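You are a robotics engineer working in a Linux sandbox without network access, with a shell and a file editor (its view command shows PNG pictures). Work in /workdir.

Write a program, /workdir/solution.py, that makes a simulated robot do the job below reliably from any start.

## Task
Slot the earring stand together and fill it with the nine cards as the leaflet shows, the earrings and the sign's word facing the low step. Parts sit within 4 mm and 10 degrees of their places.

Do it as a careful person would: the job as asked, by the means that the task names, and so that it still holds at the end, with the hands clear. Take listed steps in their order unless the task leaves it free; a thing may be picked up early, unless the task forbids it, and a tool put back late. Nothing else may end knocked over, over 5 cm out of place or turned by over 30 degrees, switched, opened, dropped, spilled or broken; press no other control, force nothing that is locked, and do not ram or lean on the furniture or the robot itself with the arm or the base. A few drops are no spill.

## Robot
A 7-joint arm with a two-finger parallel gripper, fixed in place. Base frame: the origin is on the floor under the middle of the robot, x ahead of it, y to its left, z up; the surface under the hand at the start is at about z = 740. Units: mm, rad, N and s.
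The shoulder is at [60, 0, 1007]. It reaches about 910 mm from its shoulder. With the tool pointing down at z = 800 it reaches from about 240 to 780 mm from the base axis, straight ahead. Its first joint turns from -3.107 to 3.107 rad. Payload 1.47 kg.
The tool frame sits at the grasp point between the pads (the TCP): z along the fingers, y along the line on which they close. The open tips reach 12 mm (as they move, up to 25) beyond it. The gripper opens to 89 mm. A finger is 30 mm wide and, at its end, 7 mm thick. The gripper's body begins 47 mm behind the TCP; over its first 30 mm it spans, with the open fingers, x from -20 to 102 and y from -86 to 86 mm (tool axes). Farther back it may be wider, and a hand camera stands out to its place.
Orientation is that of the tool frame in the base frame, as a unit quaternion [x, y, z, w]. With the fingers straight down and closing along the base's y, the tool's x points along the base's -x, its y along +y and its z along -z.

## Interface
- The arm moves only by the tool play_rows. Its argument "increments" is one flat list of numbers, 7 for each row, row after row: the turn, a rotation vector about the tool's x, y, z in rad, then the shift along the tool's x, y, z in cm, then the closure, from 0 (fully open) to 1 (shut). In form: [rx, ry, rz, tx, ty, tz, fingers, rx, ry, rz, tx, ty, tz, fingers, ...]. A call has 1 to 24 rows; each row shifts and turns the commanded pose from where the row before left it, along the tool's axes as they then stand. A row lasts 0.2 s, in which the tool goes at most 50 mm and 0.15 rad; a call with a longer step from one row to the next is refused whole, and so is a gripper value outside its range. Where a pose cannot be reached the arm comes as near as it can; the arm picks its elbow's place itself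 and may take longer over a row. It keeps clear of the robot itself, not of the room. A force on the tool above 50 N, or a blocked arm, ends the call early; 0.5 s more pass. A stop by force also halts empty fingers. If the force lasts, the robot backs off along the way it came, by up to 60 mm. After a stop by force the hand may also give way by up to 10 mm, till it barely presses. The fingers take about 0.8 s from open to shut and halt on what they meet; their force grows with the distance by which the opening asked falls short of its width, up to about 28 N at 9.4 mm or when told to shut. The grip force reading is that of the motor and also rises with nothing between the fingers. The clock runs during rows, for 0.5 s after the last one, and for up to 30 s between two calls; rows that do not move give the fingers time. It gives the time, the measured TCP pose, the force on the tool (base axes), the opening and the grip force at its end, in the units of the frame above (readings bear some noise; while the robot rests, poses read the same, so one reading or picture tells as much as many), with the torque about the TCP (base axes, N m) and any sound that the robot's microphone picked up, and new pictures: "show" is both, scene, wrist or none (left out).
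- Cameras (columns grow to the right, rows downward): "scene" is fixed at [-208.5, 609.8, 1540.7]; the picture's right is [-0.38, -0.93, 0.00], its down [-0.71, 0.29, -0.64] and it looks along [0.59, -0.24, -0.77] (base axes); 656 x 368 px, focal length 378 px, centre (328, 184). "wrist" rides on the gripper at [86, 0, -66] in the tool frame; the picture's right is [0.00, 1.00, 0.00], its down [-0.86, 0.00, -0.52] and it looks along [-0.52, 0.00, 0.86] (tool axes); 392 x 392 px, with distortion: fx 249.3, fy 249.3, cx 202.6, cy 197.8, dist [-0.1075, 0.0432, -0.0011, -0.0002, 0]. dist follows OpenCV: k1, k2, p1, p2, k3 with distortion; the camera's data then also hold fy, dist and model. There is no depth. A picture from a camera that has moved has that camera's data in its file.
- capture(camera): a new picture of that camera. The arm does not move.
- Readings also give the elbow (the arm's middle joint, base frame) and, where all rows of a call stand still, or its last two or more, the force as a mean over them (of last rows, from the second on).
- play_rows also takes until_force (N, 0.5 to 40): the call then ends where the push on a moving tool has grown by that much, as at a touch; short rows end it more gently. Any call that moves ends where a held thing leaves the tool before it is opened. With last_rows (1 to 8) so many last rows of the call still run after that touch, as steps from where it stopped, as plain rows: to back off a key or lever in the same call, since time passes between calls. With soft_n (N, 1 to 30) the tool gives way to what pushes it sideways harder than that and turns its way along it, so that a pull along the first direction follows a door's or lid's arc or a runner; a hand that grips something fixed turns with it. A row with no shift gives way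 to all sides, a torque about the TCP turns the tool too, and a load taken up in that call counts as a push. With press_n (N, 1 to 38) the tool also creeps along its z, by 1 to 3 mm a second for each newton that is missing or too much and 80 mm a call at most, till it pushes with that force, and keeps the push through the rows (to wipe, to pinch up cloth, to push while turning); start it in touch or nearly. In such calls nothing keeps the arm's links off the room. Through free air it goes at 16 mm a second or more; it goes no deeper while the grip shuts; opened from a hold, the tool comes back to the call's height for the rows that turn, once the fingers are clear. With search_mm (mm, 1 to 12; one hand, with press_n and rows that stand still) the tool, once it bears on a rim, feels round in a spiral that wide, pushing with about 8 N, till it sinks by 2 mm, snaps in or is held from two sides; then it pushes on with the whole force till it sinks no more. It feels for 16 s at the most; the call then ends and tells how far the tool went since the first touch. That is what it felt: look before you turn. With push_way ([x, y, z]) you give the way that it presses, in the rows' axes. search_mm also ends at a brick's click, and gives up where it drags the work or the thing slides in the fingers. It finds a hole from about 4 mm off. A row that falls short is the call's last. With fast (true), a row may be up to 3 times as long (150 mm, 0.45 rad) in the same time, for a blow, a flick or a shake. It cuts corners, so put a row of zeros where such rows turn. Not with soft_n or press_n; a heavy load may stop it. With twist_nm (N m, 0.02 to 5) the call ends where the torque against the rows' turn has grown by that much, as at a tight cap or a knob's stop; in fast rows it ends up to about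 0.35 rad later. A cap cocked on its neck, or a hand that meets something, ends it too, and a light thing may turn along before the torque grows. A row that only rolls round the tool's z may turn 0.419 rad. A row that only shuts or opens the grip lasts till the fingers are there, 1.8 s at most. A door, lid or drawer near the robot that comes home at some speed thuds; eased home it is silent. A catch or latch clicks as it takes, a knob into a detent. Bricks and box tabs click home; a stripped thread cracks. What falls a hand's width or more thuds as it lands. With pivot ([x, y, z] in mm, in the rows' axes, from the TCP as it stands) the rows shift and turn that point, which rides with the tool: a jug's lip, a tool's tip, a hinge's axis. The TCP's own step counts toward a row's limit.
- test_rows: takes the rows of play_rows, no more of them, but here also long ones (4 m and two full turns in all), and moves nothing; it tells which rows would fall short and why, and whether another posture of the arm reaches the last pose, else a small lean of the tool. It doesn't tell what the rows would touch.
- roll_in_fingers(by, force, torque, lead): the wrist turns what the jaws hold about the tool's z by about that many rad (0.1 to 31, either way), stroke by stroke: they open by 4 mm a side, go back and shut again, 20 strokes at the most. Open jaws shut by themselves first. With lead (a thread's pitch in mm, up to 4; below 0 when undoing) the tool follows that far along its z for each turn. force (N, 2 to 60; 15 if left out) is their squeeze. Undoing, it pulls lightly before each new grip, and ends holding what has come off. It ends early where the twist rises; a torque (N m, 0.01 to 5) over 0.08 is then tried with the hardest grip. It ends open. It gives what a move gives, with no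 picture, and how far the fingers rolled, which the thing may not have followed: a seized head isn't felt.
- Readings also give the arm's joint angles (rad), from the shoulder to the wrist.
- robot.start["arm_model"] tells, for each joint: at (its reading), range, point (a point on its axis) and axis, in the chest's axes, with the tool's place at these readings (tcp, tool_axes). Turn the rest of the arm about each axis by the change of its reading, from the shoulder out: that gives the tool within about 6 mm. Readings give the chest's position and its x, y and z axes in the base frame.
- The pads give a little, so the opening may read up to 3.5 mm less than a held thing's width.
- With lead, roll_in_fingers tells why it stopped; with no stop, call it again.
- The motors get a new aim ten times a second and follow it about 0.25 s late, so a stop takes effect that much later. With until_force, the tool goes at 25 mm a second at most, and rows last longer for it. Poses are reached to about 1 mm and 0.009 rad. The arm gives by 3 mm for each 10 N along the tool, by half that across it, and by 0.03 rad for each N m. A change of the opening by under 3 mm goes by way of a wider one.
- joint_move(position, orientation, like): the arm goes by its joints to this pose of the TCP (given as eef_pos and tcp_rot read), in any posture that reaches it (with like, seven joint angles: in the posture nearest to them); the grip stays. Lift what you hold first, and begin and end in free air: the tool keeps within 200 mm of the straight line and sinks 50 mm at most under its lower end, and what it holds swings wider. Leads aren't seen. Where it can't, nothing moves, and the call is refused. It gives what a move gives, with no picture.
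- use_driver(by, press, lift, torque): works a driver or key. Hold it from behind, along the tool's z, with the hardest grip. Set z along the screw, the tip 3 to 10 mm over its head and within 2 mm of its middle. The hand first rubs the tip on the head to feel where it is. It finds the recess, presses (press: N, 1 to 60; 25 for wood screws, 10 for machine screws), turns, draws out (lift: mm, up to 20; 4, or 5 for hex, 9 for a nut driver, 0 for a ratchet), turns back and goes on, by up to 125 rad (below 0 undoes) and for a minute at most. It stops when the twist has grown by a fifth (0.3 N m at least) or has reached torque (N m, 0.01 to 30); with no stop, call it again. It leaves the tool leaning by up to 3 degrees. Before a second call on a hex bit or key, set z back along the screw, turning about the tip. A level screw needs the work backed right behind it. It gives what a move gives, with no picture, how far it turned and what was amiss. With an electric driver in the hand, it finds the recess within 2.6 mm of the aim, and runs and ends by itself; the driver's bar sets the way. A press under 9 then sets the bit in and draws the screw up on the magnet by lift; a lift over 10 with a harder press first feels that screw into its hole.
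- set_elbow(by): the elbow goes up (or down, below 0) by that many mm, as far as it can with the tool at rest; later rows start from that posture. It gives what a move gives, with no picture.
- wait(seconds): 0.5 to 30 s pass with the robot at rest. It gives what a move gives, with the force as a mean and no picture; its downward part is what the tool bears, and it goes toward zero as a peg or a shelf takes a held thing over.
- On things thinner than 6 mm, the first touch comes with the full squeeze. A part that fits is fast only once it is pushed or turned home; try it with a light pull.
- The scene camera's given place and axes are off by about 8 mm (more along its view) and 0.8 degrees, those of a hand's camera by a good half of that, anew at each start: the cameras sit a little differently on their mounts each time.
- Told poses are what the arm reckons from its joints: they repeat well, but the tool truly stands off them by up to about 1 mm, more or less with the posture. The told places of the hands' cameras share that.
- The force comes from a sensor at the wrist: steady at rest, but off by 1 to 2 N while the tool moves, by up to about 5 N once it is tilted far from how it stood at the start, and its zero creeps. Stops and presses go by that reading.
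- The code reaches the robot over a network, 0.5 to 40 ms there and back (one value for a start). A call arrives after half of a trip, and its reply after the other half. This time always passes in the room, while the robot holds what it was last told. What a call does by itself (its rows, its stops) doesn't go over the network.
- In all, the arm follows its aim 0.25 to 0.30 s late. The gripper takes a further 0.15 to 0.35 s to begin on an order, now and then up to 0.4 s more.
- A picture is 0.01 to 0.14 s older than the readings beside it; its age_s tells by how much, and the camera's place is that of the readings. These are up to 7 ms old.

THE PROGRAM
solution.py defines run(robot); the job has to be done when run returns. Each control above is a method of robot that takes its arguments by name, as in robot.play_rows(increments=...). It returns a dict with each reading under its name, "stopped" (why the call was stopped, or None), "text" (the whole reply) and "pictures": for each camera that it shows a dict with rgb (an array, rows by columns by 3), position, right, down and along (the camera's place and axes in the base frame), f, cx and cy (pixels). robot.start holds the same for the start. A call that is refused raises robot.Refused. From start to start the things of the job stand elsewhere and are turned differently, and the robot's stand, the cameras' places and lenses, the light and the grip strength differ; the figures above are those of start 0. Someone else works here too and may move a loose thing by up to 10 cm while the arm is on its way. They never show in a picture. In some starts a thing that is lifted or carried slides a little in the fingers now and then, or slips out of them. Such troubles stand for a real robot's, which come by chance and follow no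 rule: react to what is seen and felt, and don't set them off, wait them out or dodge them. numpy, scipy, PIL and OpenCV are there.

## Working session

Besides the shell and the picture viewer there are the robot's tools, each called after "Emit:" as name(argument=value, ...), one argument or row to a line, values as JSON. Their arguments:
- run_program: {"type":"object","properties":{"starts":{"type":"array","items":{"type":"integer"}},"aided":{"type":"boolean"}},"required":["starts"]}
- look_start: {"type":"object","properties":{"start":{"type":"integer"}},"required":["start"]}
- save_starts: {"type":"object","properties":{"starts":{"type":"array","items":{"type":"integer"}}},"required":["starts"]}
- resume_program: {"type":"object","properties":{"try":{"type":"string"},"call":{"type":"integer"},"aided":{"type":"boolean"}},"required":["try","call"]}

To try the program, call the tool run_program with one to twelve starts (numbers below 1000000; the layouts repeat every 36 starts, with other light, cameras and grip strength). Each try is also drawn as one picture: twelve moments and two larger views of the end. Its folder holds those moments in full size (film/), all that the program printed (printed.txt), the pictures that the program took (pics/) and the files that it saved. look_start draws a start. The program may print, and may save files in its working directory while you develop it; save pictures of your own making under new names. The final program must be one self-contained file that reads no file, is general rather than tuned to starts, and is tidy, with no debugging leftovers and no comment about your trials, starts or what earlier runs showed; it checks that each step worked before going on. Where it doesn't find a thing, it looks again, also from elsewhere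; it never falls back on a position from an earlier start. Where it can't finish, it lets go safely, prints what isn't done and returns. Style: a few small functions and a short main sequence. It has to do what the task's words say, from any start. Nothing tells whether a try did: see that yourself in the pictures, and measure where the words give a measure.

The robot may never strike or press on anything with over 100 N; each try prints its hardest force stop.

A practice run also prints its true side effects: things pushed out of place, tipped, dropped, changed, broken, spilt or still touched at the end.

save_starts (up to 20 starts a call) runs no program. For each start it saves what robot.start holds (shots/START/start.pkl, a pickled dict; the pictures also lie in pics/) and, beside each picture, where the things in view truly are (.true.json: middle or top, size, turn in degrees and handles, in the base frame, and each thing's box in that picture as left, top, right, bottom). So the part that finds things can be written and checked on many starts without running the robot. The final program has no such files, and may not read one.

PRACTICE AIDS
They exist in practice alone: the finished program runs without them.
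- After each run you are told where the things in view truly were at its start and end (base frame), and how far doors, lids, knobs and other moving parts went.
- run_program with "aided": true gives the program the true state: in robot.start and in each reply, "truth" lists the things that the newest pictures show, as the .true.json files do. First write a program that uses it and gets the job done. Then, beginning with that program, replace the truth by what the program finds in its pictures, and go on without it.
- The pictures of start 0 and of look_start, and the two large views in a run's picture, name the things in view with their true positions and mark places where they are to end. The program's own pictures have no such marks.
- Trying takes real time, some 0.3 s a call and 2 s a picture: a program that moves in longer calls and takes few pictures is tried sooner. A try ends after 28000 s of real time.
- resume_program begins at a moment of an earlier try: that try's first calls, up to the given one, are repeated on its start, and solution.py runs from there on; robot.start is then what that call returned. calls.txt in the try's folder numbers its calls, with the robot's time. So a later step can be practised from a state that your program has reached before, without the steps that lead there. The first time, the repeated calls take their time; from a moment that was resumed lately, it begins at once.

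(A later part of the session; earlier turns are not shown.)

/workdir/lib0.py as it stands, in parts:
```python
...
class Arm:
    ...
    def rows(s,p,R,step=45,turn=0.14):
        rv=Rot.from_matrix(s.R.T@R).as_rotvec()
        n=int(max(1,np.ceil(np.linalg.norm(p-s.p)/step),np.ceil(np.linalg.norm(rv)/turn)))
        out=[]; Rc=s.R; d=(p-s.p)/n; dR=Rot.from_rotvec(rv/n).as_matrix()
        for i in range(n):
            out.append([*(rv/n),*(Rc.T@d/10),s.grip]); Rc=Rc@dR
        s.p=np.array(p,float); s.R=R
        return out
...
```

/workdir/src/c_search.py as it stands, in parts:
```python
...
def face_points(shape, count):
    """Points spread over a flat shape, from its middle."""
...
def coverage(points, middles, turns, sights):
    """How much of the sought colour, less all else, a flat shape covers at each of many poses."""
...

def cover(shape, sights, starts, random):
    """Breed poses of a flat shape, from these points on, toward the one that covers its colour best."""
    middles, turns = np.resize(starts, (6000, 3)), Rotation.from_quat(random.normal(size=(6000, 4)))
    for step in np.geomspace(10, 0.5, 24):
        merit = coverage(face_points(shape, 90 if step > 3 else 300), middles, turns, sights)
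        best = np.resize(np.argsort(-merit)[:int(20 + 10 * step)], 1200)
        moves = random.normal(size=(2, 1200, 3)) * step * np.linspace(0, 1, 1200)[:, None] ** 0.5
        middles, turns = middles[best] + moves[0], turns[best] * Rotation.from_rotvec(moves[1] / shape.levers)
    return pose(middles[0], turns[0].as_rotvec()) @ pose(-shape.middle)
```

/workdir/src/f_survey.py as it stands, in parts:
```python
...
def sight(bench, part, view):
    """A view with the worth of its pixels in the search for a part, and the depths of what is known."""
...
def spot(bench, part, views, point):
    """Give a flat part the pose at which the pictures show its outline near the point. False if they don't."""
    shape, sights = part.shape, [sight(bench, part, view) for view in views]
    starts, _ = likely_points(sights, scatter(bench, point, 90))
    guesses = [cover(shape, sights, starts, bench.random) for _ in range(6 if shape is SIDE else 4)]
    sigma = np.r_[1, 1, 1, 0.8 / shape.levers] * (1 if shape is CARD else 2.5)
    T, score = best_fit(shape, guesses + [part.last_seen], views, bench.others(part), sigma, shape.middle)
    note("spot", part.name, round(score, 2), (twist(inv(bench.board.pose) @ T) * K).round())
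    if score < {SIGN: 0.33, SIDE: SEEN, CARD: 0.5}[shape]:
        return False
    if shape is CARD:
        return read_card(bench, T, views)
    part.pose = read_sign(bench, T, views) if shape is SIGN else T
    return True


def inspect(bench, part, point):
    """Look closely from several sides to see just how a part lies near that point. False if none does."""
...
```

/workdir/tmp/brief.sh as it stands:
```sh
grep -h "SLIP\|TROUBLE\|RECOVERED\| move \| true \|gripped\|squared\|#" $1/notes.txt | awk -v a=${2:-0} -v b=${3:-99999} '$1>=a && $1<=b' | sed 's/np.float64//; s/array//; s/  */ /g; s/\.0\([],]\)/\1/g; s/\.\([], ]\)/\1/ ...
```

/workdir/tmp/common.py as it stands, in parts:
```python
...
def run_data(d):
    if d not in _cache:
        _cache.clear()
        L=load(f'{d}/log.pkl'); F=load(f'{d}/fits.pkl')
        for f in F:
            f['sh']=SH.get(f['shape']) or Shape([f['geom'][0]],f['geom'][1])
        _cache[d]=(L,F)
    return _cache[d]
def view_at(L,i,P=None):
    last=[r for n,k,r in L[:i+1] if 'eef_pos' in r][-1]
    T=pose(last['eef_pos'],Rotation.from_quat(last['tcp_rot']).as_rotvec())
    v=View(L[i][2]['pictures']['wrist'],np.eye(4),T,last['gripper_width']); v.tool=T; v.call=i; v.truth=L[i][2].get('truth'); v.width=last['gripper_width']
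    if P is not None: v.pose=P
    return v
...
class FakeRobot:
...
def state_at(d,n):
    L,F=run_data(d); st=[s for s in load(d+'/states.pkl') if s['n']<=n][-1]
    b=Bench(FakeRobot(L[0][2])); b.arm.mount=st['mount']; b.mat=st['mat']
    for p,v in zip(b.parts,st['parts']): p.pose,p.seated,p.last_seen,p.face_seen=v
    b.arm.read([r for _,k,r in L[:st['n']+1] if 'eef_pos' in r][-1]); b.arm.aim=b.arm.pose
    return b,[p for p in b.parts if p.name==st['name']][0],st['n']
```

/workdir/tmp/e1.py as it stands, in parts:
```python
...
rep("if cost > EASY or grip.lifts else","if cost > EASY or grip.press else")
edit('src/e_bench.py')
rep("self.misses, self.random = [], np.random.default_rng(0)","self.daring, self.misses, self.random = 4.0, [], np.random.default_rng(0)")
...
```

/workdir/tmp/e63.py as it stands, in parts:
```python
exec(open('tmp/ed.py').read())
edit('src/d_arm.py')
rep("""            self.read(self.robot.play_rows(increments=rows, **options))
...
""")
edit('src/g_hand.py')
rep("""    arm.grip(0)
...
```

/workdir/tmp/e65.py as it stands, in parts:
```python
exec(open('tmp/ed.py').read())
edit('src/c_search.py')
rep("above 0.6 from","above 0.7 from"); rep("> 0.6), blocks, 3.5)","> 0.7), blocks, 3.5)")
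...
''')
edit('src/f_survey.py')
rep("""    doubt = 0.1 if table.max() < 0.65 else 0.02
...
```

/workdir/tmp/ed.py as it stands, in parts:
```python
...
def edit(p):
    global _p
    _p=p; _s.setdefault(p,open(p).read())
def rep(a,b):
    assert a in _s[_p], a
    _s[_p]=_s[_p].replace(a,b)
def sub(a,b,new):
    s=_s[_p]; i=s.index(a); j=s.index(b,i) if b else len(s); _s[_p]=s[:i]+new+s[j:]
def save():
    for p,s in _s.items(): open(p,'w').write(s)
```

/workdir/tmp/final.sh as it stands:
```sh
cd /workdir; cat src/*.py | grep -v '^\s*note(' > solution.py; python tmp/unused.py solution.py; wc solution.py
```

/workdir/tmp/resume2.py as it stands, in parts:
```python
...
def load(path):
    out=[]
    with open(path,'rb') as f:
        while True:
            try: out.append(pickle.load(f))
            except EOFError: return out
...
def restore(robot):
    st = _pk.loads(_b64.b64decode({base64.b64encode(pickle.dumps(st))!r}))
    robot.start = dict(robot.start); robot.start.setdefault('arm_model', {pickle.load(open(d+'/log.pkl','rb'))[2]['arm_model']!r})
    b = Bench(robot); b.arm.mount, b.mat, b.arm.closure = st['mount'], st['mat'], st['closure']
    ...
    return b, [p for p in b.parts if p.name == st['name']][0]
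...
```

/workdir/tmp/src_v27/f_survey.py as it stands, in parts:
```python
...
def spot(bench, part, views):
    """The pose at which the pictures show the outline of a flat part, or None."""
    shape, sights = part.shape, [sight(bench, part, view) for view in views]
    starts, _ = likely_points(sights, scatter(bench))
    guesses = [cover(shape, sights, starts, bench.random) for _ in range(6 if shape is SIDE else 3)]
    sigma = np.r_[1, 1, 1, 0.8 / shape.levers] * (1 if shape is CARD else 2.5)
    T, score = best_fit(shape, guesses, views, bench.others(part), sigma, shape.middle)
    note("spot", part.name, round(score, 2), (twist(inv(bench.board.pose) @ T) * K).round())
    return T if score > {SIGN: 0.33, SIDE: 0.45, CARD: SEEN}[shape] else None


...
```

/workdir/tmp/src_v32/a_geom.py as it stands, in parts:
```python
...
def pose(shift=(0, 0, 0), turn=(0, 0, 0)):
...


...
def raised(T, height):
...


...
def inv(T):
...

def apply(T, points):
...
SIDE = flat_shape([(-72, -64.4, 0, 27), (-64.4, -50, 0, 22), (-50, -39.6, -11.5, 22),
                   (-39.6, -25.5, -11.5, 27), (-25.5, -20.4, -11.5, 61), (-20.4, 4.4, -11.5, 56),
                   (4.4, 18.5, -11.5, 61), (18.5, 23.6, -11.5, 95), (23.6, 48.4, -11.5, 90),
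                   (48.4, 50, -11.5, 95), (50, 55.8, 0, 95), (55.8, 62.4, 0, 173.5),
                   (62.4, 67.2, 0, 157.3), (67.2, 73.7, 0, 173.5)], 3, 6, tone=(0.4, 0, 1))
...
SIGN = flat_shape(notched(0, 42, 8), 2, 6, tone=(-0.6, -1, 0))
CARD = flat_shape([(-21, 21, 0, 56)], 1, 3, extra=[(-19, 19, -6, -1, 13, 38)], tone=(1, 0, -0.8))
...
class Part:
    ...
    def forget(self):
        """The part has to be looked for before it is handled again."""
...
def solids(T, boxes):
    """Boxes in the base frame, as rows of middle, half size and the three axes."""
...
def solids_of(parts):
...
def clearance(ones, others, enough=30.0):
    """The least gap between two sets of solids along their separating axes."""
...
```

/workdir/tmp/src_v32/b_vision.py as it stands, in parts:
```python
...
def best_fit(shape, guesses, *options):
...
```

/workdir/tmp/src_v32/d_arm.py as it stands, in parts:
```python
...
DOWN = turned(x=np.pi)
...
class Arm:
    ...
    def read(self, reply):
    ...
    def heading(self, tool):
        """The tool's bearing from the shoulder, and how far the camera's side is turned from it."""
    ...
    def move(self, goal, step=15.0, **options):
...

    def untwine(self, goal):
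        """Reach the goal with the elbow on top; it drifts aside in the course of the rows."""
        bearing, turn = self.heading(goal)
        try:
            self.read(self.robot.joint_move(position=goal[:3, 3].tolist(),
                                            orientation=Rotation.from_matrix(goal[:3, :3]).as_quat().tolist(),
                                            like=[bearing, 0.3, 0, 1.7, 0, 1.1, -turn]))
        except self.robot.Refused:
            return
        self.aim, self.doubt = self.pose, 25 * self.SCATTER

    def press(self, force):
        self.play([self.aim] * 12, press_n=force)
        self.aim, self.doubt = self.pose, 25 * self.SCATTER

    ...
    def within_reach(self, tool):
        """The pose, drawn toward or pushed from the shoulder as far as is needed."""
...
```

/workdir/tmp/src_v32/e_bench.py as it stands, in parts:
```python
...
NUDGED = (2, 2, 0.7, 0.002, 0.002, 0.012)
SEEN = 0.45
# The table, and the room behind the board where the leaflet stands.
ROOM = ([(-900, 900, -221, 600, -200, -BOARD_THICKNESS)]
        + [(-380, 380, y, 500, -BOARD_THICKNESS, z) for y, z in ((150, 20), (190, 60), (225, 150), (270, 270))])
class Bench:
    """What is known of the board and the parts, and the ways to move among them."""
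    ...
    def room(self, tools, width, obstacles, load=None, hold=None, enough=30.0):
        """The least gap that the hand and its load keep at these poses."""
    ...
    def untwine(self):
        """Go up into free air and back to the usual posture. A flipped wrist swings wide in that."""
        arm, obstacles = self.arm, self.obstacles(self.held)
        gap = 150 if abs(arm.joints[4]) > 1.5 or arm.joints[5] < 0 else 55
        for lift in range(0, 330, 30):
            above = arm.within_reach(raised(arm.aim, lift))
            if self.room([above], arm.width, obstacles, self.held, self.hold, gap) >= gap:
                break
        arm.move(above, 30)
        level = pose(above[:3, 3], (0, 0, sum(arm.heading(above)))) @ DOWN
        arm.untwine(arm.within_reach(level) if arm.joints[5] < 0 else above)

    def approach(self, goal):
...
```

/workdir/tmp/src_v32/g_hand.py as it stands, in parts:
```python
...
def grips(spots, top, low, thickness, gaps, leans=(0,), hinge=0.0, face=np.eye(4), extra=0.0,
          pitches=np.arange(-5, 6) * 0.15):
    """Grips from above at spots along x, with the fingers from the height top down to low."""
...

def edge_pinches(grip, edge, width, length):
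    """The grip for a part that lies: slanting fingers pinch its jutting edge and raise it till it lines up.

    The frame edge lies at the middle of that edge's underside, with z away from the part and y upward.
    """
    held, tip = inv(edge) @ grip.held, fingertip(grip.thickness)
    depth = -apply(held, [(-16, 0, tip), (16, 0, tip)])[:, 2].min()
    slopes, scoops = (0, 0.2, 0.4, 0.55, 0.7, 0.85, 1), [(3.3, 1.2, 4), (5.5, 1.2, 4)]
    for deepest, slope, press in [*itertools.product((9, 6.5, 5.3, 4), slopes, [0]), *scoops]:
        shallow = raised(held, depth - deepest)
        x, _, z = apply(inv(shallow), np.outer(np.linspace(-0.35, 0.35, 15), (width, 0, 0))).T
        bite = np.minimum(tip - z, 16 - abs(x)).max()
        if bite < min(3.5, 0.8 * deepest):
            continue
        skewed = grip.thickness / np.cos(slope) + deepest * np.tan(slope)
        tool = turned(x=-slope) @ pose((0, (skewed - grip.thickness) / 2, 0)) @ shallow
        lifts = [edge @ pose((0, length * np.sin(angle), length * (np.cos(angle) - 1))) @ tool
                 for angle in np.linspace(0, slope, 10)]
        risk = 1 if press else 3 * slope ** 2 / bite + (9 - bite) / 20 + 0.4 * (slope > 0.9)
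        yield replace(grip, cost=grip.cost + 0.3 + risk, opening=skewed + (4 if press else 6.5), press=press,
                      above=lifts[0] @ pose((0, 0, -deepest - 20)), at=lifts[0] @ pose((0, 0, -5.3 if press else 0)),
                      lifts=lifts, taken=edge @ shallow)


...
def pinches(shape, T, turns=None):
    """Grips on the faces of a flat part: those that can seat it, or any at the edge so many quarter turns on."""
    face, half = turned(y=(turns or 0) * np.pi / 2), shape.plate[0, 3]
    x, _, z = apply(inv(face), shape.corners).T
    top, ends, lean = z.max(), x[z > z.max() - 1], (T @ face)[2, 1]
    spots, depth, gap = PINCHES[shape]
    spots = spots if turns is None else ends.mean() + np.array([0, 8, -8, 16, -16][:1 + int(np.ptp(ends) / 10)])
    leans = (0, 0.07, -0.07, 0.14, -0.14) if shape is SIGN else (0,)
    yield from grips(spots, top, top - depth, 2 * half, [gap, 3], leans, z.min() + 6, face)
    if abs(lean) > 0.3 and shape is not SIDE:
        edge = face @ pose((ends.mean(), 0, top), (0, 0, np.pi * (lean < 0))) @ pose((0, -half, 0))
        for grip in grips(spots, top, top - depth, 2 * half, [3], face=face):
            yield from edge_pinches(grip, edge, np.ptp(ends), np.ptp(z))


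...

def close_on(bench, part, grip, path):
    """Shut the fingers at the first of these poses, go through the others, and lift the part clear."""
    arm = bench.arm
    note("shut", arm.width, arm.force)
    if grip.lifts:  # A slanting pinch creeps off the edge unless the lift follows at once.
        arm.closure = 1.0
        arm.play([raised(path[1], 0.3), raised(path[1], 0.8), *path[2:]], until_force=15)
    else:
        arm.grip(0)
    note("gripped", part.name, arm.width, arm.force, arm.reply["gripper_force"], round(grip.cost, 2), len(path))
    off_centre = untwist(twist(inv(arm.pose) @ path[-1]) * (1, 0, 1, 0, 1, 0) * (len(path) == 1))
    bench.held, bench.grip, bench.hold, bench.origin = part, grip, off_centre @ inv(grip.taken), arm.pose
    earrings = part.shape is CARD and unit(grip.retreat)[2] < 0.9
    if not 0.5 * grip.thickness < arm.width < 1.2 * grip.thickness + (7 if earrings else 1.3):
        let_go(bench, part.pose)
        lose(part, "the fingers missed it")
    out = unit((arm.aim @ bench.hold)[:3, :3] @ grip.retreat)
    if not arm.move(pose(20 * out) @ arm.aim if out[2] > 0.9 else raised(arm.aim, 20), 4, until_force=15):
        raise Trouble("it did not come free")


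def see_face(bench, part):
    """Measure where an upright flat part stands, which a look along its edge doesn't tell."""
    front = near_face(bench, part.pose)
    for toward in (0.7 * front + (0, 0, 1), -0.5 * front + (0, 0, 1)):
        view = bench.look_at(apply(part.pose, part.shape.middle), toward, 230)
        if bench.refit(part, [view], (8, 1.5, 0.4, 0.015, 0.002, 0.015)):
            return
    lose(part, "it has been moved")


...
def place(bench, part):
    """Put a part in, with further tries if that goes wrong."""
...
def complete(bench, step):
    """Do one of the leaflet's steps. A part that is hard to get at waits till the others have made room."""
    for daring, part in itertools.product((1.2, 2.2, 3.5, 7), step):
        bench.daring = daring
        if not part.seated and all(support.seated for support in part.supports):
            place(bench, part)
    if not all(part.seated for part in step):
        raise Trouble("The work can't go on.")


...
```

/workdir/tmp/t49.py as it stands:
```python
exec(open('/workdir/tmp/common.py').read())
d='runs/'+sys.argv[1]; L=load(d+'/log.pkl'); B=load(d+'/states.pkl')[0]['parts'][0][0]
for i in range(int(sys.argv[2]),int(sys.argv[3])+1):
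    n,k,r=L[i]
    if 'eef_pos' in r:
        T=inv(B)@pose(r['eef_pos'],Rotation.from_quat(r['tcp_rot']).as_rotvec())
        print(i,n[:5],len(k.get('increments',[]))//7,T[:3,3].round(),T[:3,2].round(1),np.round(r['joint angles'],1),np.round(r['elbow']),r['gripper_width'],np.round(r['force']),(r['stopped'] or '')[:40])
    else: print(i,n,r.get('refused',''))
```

```bash
cd /workdir && export OMP_NUM_THREADS=1; cat > tmp/t83.py <<'EOF'
exec(open('/workdir/tmp/common.py').read())
for d in sorted(glob.glob('runs/04[1-8]_*')):
    if not os.path.exists(d+'/notes.txt') or 'spot sign' not in open(d+'/notes.txt').read(): continue
    L,F=run_data(d)
    for n in sorted({f['n'] for f in F if f['who']=='spot' and f['shape']=='SIGN'}):
        fs=[f for f in F if f['n']==n and f['who']=='spot' and f['shape']=='SIGN']
        b,_,_=state_at(d,n); b.sign.pose=None
        V=[view_at(L,c,P) for c,P in fs[0]['views']]; S=[sight(b,b.sign,v) for v in V]
        tr=[t for v in V for t in (v.truth or []) if 'sign' in t['name']]
        if not tr: continue
        T=np.array([f['T'] for f in fs]); M=np.array([apply(t,SIGN.middle) for t in T])
        c=coverage(face_points(SIGN,300),M,Rotation.from_matrix(T[:,:3,:3]),S)
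        print(d[5:],n,' | '.join('%.2f %.2f %.0f'%(f['score'],ci/abs(c.max()),np.linalg.norm((t[:3,:3].T@(tr[-1]['centre']-m))[1:])) for f,ci,m,t in zip(fs,c,M,T)))
EOF
timeout 300 python tmp/t83.py
```

```text
045_start172 500 0.38 1.00 12 | 0.49 0.97 5 | 0.38 0.98 12 | 0.38 0.95 12 | 0.00 0.00 248
045_start173 453 0.59 1.00 4 | 0.59 1.00 4 | 0.59 1.00 4 | 0.59 1.00 4 | 0.28 -0.19 232
045_start173 467 0.59 1.00 4 | 0.49 0.98 7 | 0.59 1.00 4 | 0.59 1.00 4 | 0.59 1.00 4
045_start173 493 0.56 1.00 5 | 0.56 1.00 5 | 0.56 1.00 5 | 0.56 1.00 5 | 0.56 1.00 5
045_start173 524 0.55 1.00 5 | 0.55 1.00 5 | 0.55 1.00 5 | 0.55 1.00 5 | 0.55 1.00 5
045_start173 557 0.55 1.00 5 | 0.55 1.00 5 | 0.54 1.00 5 | 0.55 1.00 5 | 0.55 1.00 5
045_start173 589 0.62 1.00 5 | 0.62 1.00 5 | 0.62 1.00 5 | 0.62 1.00 5 | 0.62 1.00 5
045_start174 605 0.55 1.00 5 | 0.55 1.00 5 | 0.55 1.00 5 | 0.46 0.97 6 | 0.18 -1.41 149
045_start175 354 0.62 1.00 5 | 0.62 1.00 5 | 0.50 0.99 7 | 0.62 1.00 5 | 0.23 -1.48 205
045_start176 527 0.53 0.97 5 | 0.60 0.98 6 | 0.53 0.97 5 | 0.60 1.00 6 | 0.19 -1.43 152
045_start177 501 0.38 0.64 5 | 0.34 0.81 3 | 0.35 0.85 14 | 0.50 1.00 4 | 0.21 -0.03 248
048_start172 602 0.38 1.00 12 | 0.51 0.90 5 | 0.51 0.71 6 | 0.51 0.89 5 | 0.17 -0.05 246
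048_start173 454 0.58 1.00 7 | 0.58 1.00 7 | 0.58 1.00 7 | 0.58 1.00 7 | 0.27 -0.32 224
048_start173 487 0.51 0.99 5 | 0.39 0.81 6 | 0.35 0.78 6 | 0.53 1.00 5 | 0.28 0.33 24
048_start173 512 0.55 1.00 5 | 0.44 0.99 7 | 0.45 0.99 7 | 0.54 1.00 5 | 0.55 1.00 5
048_start173 538 0.60 1.00 5 | 0.60 1.00 5 | 0.42 0.81 13 | 0.46 0.98 6 | 0.60 1.00 5
048_start174 529 0.42 1.00 13 | 0.42 1.00 13 | 0.42 1.00 13 | 0.51 0.94 5 | 0.17 -0.99 194
048_start174 577 0.41 1.00 13 | 0.53 0.92 6 | 0.53 0.91 6 | 0.41 0.99 12 | 0.36 0.58 12
048_start174 625 0.43 0.83 2 | 0.39 1.00 13 | 0.39 1.00 13 | 0.41 0.81 13 | 0.49 0.91 5
048_start174 671 0.41 1.00 12 | 0.41 1.00 12 | 0.52 0.94 6 | 0.41 1.00 12 | 0.52 0.94 6
048_start177 449 0.48 1.00 7 | 0.48 1.00 7 | 0.48 1.00 7 | 0.48 0.98 7 | 0.26 -0.63 152
048_start177 477 0.60 1.00 4 | 0.51 0.95 7 | 0.51 0.95 7 | 0.52 0.95 7 | 0.60 0.98 4
048_start177 504 0.35 1.00 7 | 0.34 1.00 6 | 0.30 0.91 6 | 0.29 0.85 5 | 0.19 -0.04 39
048_start177 534 0.33 0.78 6 | 0.35 0.91 5 | 0.37 0.91 6 | 0.36 1.00 5 | 0.25 0.48 22
048_start177 558 0.47 1.00 6 | 0.39 0.98 6 | 0.38 0.98 6 | 0.32 0.87 6 | 0.47 1.00 6
048_start177 583 0.34 0.80 5 | 0.24 1.00 6 | 0.24 1.00 6 | 0.25 0.84 5 | 0.37 0.18 27
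```

```bash
cd /workdir && cat > tmp/e33.py <<'EOF'
exec(open('tmp/ed.py').read())
edit('src/g_hand.py')
rep("def edge_pinches(grip, edge, width, length):","def edge_pinches(grip, edge, width, length, scoop_risk):")
rep("risk = 1 if press else","risk = scoop_risk if press else")
rep("""        for grip in grips(spots, top, top - depth, 2 * half, [3], face=face):
            yield from edge_pinches(grip, edge, np.ptp(ends), np.ptp(z))""",
"""        on_earrings = shape is CARD and lean > 0
        for grip in grips(spots, top, top - depth, 2 * half, [3], face=face):
            yield from edge_pinches(grip, edge, np.ptp(ends), np.ptp(z), 1 if on_earrings else 3)""")
rep('''def see_face(bench, part):''','''def draw_out(bench):
    """Draw the held part out from under the ends of the seated rails, which it would lift as it rises."""
    arm, boxes, held = bench.arm, bench.held.shape.boxes, bench.arm.aim @ bench.hold
    middle = apply(held, bench.held.shape.middle)
    overhead = solids_of([rail for rail in bench.rails if rail.seated and rail.pose[2, 3] > middle[2]])
    sideways = np.sign(apply(inv(bench.base.pose), middle)[0]) * bench.base.pose[:3, 0]
    for distance in range(0, 60, 5):
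        rising = [solids(pose(distance * sideways + (0, 0, z)) @ held, boxes) for z in range(0, 110, 8)]
        if clearance(np.concatenate(rising), overhead, 3) >= 3:
            if distance:
                arm.move(pose(distance * sideways) @ arm.aim, 4, until_force=3)
            return


def see_face(bench, part):''')
rep("""    close_on(bench, part, grip, path)
    bench.misses.pop()
""","""    close_on(bench, part, grip, path)
    bench.misses.pop()
    draw_out(bench)
""")
rep("itertools.product((1.2, 2.2, 3.5, 7), step)","itertools.product((1.2, 2.2, 3.5, 7, 7, 7), step)")
save()
edit('src/d_arm.py')
sub("    def untwine(self, goal):","    def press(self, force):",'''    def swing(self, goal, like):
        """Go to the goal by the joints, in the posture nearest to like. False if there is no way."""
        orientation = Rotation.from_matrix(goal[:3, :3]).as_quat()
        try:
            self.read(self.robot.joint_move(position=goal[:3, 3].tolist(), orientation=orientation.tolist(),
                                            like=like.tolist()))
        except self.robot.Refused:
            return False
        self.aim, self.doubt = self.pose, 25 * self.SCATTER
        return True

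    def untwine(self, goal):
        """Reach the goal with the elbow on top, if need be by stages; it drifts aside in the course of the rows."""
        bearing, turn = self.heading(goal)
        usual = np.array([bearing, 0.3, 0, 1.7, 0, 1.1, -turn])
        if not self.swing(goal, usual):
            for share in (0.25, 0.35, 0.5, 1):
                self.swing(goal, self.joints + share * (usual - self.joints))

''')
save()
edit('src/e_bench.py')
rep("""        gap = 150 if abs(arm.joints[4]) > 1.5 or arm.joints[5] < 0 else 55
        for lift in range(0, 330, 30):
            above = arm.within_reach(raised(arm.aim, lift))
            if self.room([above], arm.width, obstacles, self.held, self.hold, gap) >= gap:
                break
        arm.move(above, 30)
        level = pose(above[:3, 3], (0, 0, sum(arm.heading(above)))) @ DOWN
        arm.untwine(arm.within_reach(level) if arm.joints[5] < 0 else above)
""","""        gap = 150 if abs(arm.joints[4]) > 1.5 else 80 if arm.joints[5] < 0 else 55
        for lift in range(0, 330, 30):
            above = arm.within_reach(raised(arm.aim, lift))
            level = arm.within_reach(pose(above[:3, 3], (0, 0, sum(arm.heading(above)))) @ DOWN)
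            tools = [above, level] if arm.joints[5] < STRAIGHT_WRIST else [above]
            if self.room(tools, arm.width, obstacles, self.held, self.hold, gap) >= gap:
                break
        arm.move(above, 30)
        arm.untwine(level if arm.joints[5] < 0 else tools[-1])
""")
rep("SEEN = 0.45\n","SEEN = 0.45\nSTRAIGHT_WRIST = 0.3\n")
save()
edit('src/c_search.py')
rep("def cover(shape, sights, starts, random):",'''def best_covers(shape, sights, poses):
    """Those poses of a flat shape that cover nearly as much of its colour as the best of them."""
    middles = np.array([apply(T, shape.middle) for T in poses])
    merits = coverage(face_points(shape, 300), middles, Rotation.from_matrix(np.array(poses)[:, :3, :3]), sights)
    return [T for T, merit in zip(poses, merits) if merit >= merits.max() - 0.4 * abs(merits.max())]


def cover(shape, sights, starts, random):''')
save()
edit('src/f_survey.py')
rep("""    guesses = [cover(shape, sights, starts, bench.random) for _ in range(6 if shape is SIDE else 4)]
""","""    guesses = [cover(shape, sights, starts, bench.random) for _ in range(6 if shape is SIDE else 4)] + [part.last_seen]
    if shape is SIGN:
        guesses = best_covers(shape, sights, guesses)
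""")
rep("best_fit(shape, guesses + [part.last_seen], views,","best_fit(shape, guesses, views,")
save()
EOF
cat tmp/ed.py; python tmp/e33.py; diff -r tmp/src_v32 src | grep -c '^[<>]'; sed -n '/def swing/,/def grip/p' src/d_arm.py; sed -n '/^def clearance/,/^def /p' src/a_geom.py;  sed -n '/^def solids_of/,/^def /p' src/*.py
```

```text
import atexit
_s={}
def edit(p):
    global _p
    _p=p; _s.setdefault(p,open(p).read())
def rep(a,b):
    assert a in _s[_p], a
    _s[_p]=_s[_p].replace(a,b)
def sub(a,b,new):
    s=_s[_p]; i=s.index(a); j=s.index(b,i) if b else len(s); _s[_p]=s[:i]+new+s[j:]
def save():
    for p,s in _s.items(): open(p,'w').write(s)
69
    def swing(self, goal, like):
        """Go to the goal by the joints, in the posture nearest to like. False if there is no way."""
        orientation = Rotation.from_matrix(goal[:3, :3]).as_quat()
        try:
            self.read(self.robot.joint_move(position=goal[:3, 3].tolist(), orientation=orientation.tolist(),
                                            like=like.tolist()))
        except self.robot.Refused:
            return False
        self.aim, self.doubt = self.pose, 25 * self.SCATTER
        return True

    def untwine(self, goal):
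        """Reach the goal with the elbow on top, if need be by stages; it drifts aside in the course of the rows."""
        bearing, turn = self.heading(goal)
        usual = np.array([bearing, 0.3, 0, 1.7, 0, 1.1, -turn])
        if not self.swing(goal, usual):
            for share in (0.25, 0.35, 0.5, 1):
                self.swing(goal, self.joints + share * (usual - self.joints))

    def press(self, force):
        self.play([self.aim] * 12, press_n=force)
        self.aim, self.doubt = self.pose, 25 * self.SCATTER

    def grip(self, width):
def clearance(ones, others, enough=30.0):
    """The least gap between two sets of solids along their separating axes."""
    reach = [np.einsum("nk,nkj->nj", s[:, 1], np.abs(s[:, 2:])) for s in (ones, others)]
    apart = np.abs(ones[:, None, 0] - others[None, :, 0]) - reach[0][:, None] - reach[1][None]
    i, j = np.nonzero(apart.max(2) < enough)
    if not len(i):
        return enough
    a, b = ones[i], others[j]
    crossed = np.cross(a[:, 2:, None], b[:, None, 2:]).reshape(-1, 9, 3)
    axes = np.concatenate([a[:, 2:], b[:, 2:], unit(crossed + 1e-6)], 1)
    gaps = np.abs(axes @ (a[:, 0] - b[:, 0])[..., None])
    for s in (a, b):
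        gaps -= np.abs(axes @ s[:, 2:].transpose(0, 2, 1)) @ s[:, 1, :, None]
    return min(enough, gaps.max(1).min())


def crossings(points, eye, blocks):
def solids_of(parts):
    return np.concatenate([np.zeros((0, 5, 3))]
                          + [solids(p.pose, p.shape.boxes) for p in parts if p.pose is not None])


def clearance(ones, others, enough=30.0):
```

```bash
cd /workdir && cat > tmp/e34.py <<'EOF'
exec(open('tmp/ed.py').read())
edit('src/e_bench.py')
rep("SEEN = 0.45\nSTRAIGHT_WRIST = 0.3\n","SEEN = 0.45\n")
rep("if arm.joints[5] < STRAIGHT_WRIST else","if arm.joints[5] < 0 else")
rep("arm.untwine(level if arm.joints[5] < 0 else tools[-1])","arm.untwine(level if arm.joints[5] < 0 and abs(arm.joints[4]) < 1.5 else above)")
save()
EOF
python tmp/e34.py; export OMP_NUM_THREADS=1
cat > tmp/t84.py <<'EOF'
exec(open('/workdir/tmp/common.py').read())
# draw_out on every logged pick
for d in sorted(glob.glob('runs/04[458]_*'))+['runs/050_start188']:
    start=pickle.load(open(d+'/log.pkl','rb'))[2]
    for st in load(d+'/states.pkl'):
        if st['at']!='pick': continue
        b=Bench(FakeRobot(start))
        for p,v in zip(b.parts,st['parts']): p.pose,p.seated,p.last_seen,p.face_seen=v
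        p=[p for p in b.parts if p.name==st['name']][0]
        b.held,b.hold,b.arm.aim=p,np.eye(4),raised(p.pose,20)
        b.arm.move=lambda T,*a,**k: print(d[5:],st['n'],p.name,apply(inv(b.base.pose)@p.pose,p.shape.middle).round(),(inv(b.base.pose)@(T-b.arm.aim))[:3,3].round())
        draw_out(b)
EOF
python tmp/t84.py
cat > tmp/x20.py <<'EOF'
def run(robot):
    bench, _ = restore(robot)
    part = [p for p in bench.cards if p.name == 'teal disc'][0]
    part.pose = bench.board.pose @ pose((290, 30, 14)); part.forget()
    bench.arm.closure = 0.0
    inspect(bench, part, apply(bench.board.pose, (290, 0, 15)))
    bench.daring = 2.2
    for _ in range(1):
        if not part.seated: place(bench, part)
    print('seated', part.seated)
EOF
grep -n "gripped sign" runs/050_start188/notes.txt; python tmp/resume2.py 050_start188 237 tmp/x20.py
```

```text
048_start174 533 sign [-191.   48.    7.] [-15.   0.   0.]
048_start174 583 sign [-189.   48.    6.] [-20.  -0.  -0.]
048_start174 629 sign [-189.   49.    6.] [-20.  -0.  -0.]
048_start174 675 sign [-189.   51.    7.] [-20.   0.  -0.]
167:248 gripped sign 4.1 [-0.3  0.5 -0.3] 25.7 0.11 1
050_start188 240 sign
```

Emit:
resume_program(
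  try="049_start188",
  call=435,
  aided=true,
)

```text
start 188: the program ran to its end; ended at 1200 s after 43 calls; force stops 0; side effects: none; picture: runs/051_start188/film.png
truly, at the start (base frame, mm): stepped side middle [504.0, 370.0, 847.0], turned -45.0 degrees; stepped side middle [568.0, 306.0, 847.0], turned -45.0 degrees; slotted rail middle [385.0, 187.0, 761.0], turned -45.0 degrees; red disc earring card middle [77.0, 579.0, 786.0], turned -45.0 degrees; teal disc earring card middle [160.0, 574.0, 786.0], turned -45.0 degrees; yellow disc earring card middle [-5.0, 584.0, 786.0], turned -45.0 degrees; slotted rail middle [424.0, 226.0, 761.0], turned -45.0 degrees; teal drop earring card middle [72.0, 662.0, 786.0], turned -45.0 degrees; yellow drop earring card middle [82.0, 496.0, 786.0], turned -45.0 degrees; red drop earring card middle [121.0, 535.0, 786.0], turned -45.0 degrees; slotted rail middle [462.0, 264.0, 761.0], turned -45.0 degrees; yellow bar earring card middle [38.0, 540.0, 786.0], turned -45.0 degrees; red bar earring card middle [33.0, 623.0, 786.0], turned -45.0 degrees; teal bar earring card middle [116.0, 618.0, 786.0], turned -45.0 degrees; earrings sign middle [202.0, 689.0, 773.0], turned -45.0 degrees; earring stand base middle [325.0, 474.0, 761.0], turned -45.0 degrees
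truly, at the end (base frame, mm): stepped side middle [266.0, 535.0, 851.0], turned -45.0 degrees; stepped side middle [386.0, 415.0, 851.0], turned -45.0 degrees; slotted rail middle [351.0, 500.0, 863.0], turned -45.0 degrees; red disc earring card middle [246.0, 471.0, 823.0], turned -45.0 degrees; teal disc earring card middle [287.0, 434.0, 824.0], turned -45.0 degrees; yellow disc earring card middle [322.0, 394.0, 823.0], turned -45.0 degrees; slotted rail middle [319.0, 468.0, 829.0], turned -45.0 degrees; teal drop earring card middle [276.0, 502.0, 857.0], turned -45.0 degrees; yellow drop earring card middle [314.0, 464.0, 857.0], turned -45.0 degrees; red drop earring card middle [353.0, 426.0, 857.0], turned -45.0 degrees; slotted rail middle [289.0, 437.0, 795.0], turned -45.0 degrees; yellow bar earring card middle [307.0, 534.0, 891.0], turned -45.0 degrees; red bar earring card middle [346.0, 496.0, 891.0], turned -45.0 degrees; teal bar earring card middle [384.0, 458.0, 891.0], turned -45.0 degrees; earrings sign middle [202.0, 690.0, 773.0], turned -45.0 degrees; earring stand base middle [326.0, 475.0, 761.0], turned -45.0 degrees
seated True
```

```bash
cd /workdir; export OMP_NUM_THREADS=1; sh tmp/brief.sh runs/051_start188; python tmp/t49.py 051_start188 14 36 | cut -c1-135 | grep -v capture
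```

```text
23 gripped teal disc 1.9 1.13 11
29 squared [ 0.8 0.7 -2.2]
32 gripped teal disc 1.9 1.13 1
15 play_ 24 [292.  -3. 104.] [-0.1 -0.1 -1. ] [ 0.8  0.5 -0.4  1.7  0.3  1.1  0.1] [ 195.  121. 1244.] 88.8 [0. 0. 1.] 
16 play_ 20 [284.  -4. 104.] [-0.1  0.2 -1. ] [ 1.2  0.3 -0.7  2.1  0.5  0.7  1.7] [ 145.  111. 1270.] 88.8 [0. 1. 0.] 
18 play_ 5 [284.  -4. 104.] [-0.1  0.2 -1. ] [ 1.2  0.3 -0.7  2.1  0.5  0.7  1.7] [ 145.  111. 1270.] 14.4 [0. 1. 0.] 
19 play_ 20 [290. -55.  47.] [ 0.   0.7 -0.7] [ 0.8  0.3 -0.3  2.4  2.3  0.3 -0.9] [ 155.   78. 1278.] 14.4 [-0.  2. -1.] 
21 play_ 2 [292. -53.  48.] [ 0.   0.7 -0.7] [ 0.8  0.2 -0.3  2.4  2.2  0.3 -0.8] [ 155.   77. 1279.] 14.4 [ 0.  2. -1.] 
22 play_ 7 [291. -37.  30.] [ 0.   0.7 -0.7] [ 0.8  0.3 -0.3  2.3  2.3  0.3 -0.9] [ 171.   95. 1266.] 14.4 [ 0.  2. -1.] 
23 play_ 11 [291. -19.  72.] [ 0.   0.7 -0.7] [ 0.8  0.3 -0.2  2.3  2.1  0.2 -0.6] [ 158.   81. 1276.] 1.9 [-0.  2. -1.] 
24 play_ 7 [292. -19.  92.] [ 0.   0.7 -0.7] [ 0.8  0.2 -0.2  2.3  2.   0.2 -0.5] [ 147.   70. 1283.] 1.9 [-0.  2. -1.] 
25 play_ 7 [292. -19. 242.] [ 0.   0.7 -0.7] [ 0.6 -0.2 -0.1  2.4  0.7  0.2  0.7] [  65.   -4. 1305.] 1.9 [ 0.  2. -1.] 
26 joint 0 [291. -19. 243.] [ 0.   0.7 -0.7] [ 0.3 -0.2  0.2  2.4  0.8  0.3  0.6] [  58.    9. 1305.] 1.9 [-0.  2. -1.] 
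27 play_ 24 [271. -73. 243.] [-0.2 -0.1 -1. ] [ 0.3  0.1  0.1  1.8  0.1  1.4 -0.9] [ 141.   35. 1291.] 1.9 [1. 0. 0.] 
28 play_ 20 [ 262. -100.  103.] [-0.  0. -1.] [ 0.4  0.1  0.1  2.3 -0.   0.8 -1.8] [ 122.   32. 1296.] 1.9 [-0.  0. -0.] 
29 play_ 13 [262. -99.  74.] [-0.  0. -1.] [ 0.4  0.1  0.1  2.3 -0.   0.7 -1.8] [ 139.   39. 1291.] 1.9 [0. 1. 1.] stopped in row 12: t
30 play_ 5 [262. -99.  74.] [-0.  0. -1.] [ 0.4  0.1  0.1  2.3 -0.   0.7 -1.8] [ 139.   39. 1291.] 6.7 [ 0.  0. -0.] 
31 play_ 5 [ 262. -100.   64.] [-0.  0. -1.] [ 0.4  0.1  0.1  2.3 -0.   0.7 -1.8] [ 144.   41. 1290.] 6.7 [0. 1. 0.] 
32 play_ 5 [ 262. -100.   64.] [-0.  0. -1.] [ 0.4  0.1  0.1  2.3 -0.   0.7 -1.8] [ 144.   41. 1290.] 1.9 [ 0.  0. -0.] 
33 play_ 6 [ 262. -101.   84.] [-0.  0. -1.] [ 0.4  0.1  0.2  2.3 -0.   0.7 -1.8] [ 132.   36. 1294.] 1.9 [ 0.  0. -0.] 
34 play_ 21 [  0. -55. 138.] [-0.  0. -1.] [ 0.7  0.2  0.5  2.1 -0.1  0.9 -1.2] [ 123.   77. 1287.] 1.9 [-0.  0.  0.] 
36 play_ 6 [ -0. -54. 121.] [-0. -0. -1.] [ 0.7  0.2  0.4  2.1 -0.1  0.9 -1.2] [ 130.   83. 1284.] 1.9 [-0.  0.  0.] 
```

```bash
cd /workdir && rm -rf tmp/src_v33 && cp -r src tmp/src_v33 && sh tmp/final.sh && cp solution.py tmp/final_v33.py && awk 'length>120' solution.py | wc -l && python -c "import ast;ast.parse(open('solution.py').read())" && grep -n "open(\|pickle\|truth\|note(" solution.py
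```

```text
unused in ink {'b', 'r'}
unused def run
unused attrs set()
undefined {'trouble'}
176 functions; longest [(19, 'calibrate'), (19, 'line_up'), (20, 'pick'), (21, 'find_again'), (22, 'edge_pinches')]
 1844 11696 87459 solution.py
0
```

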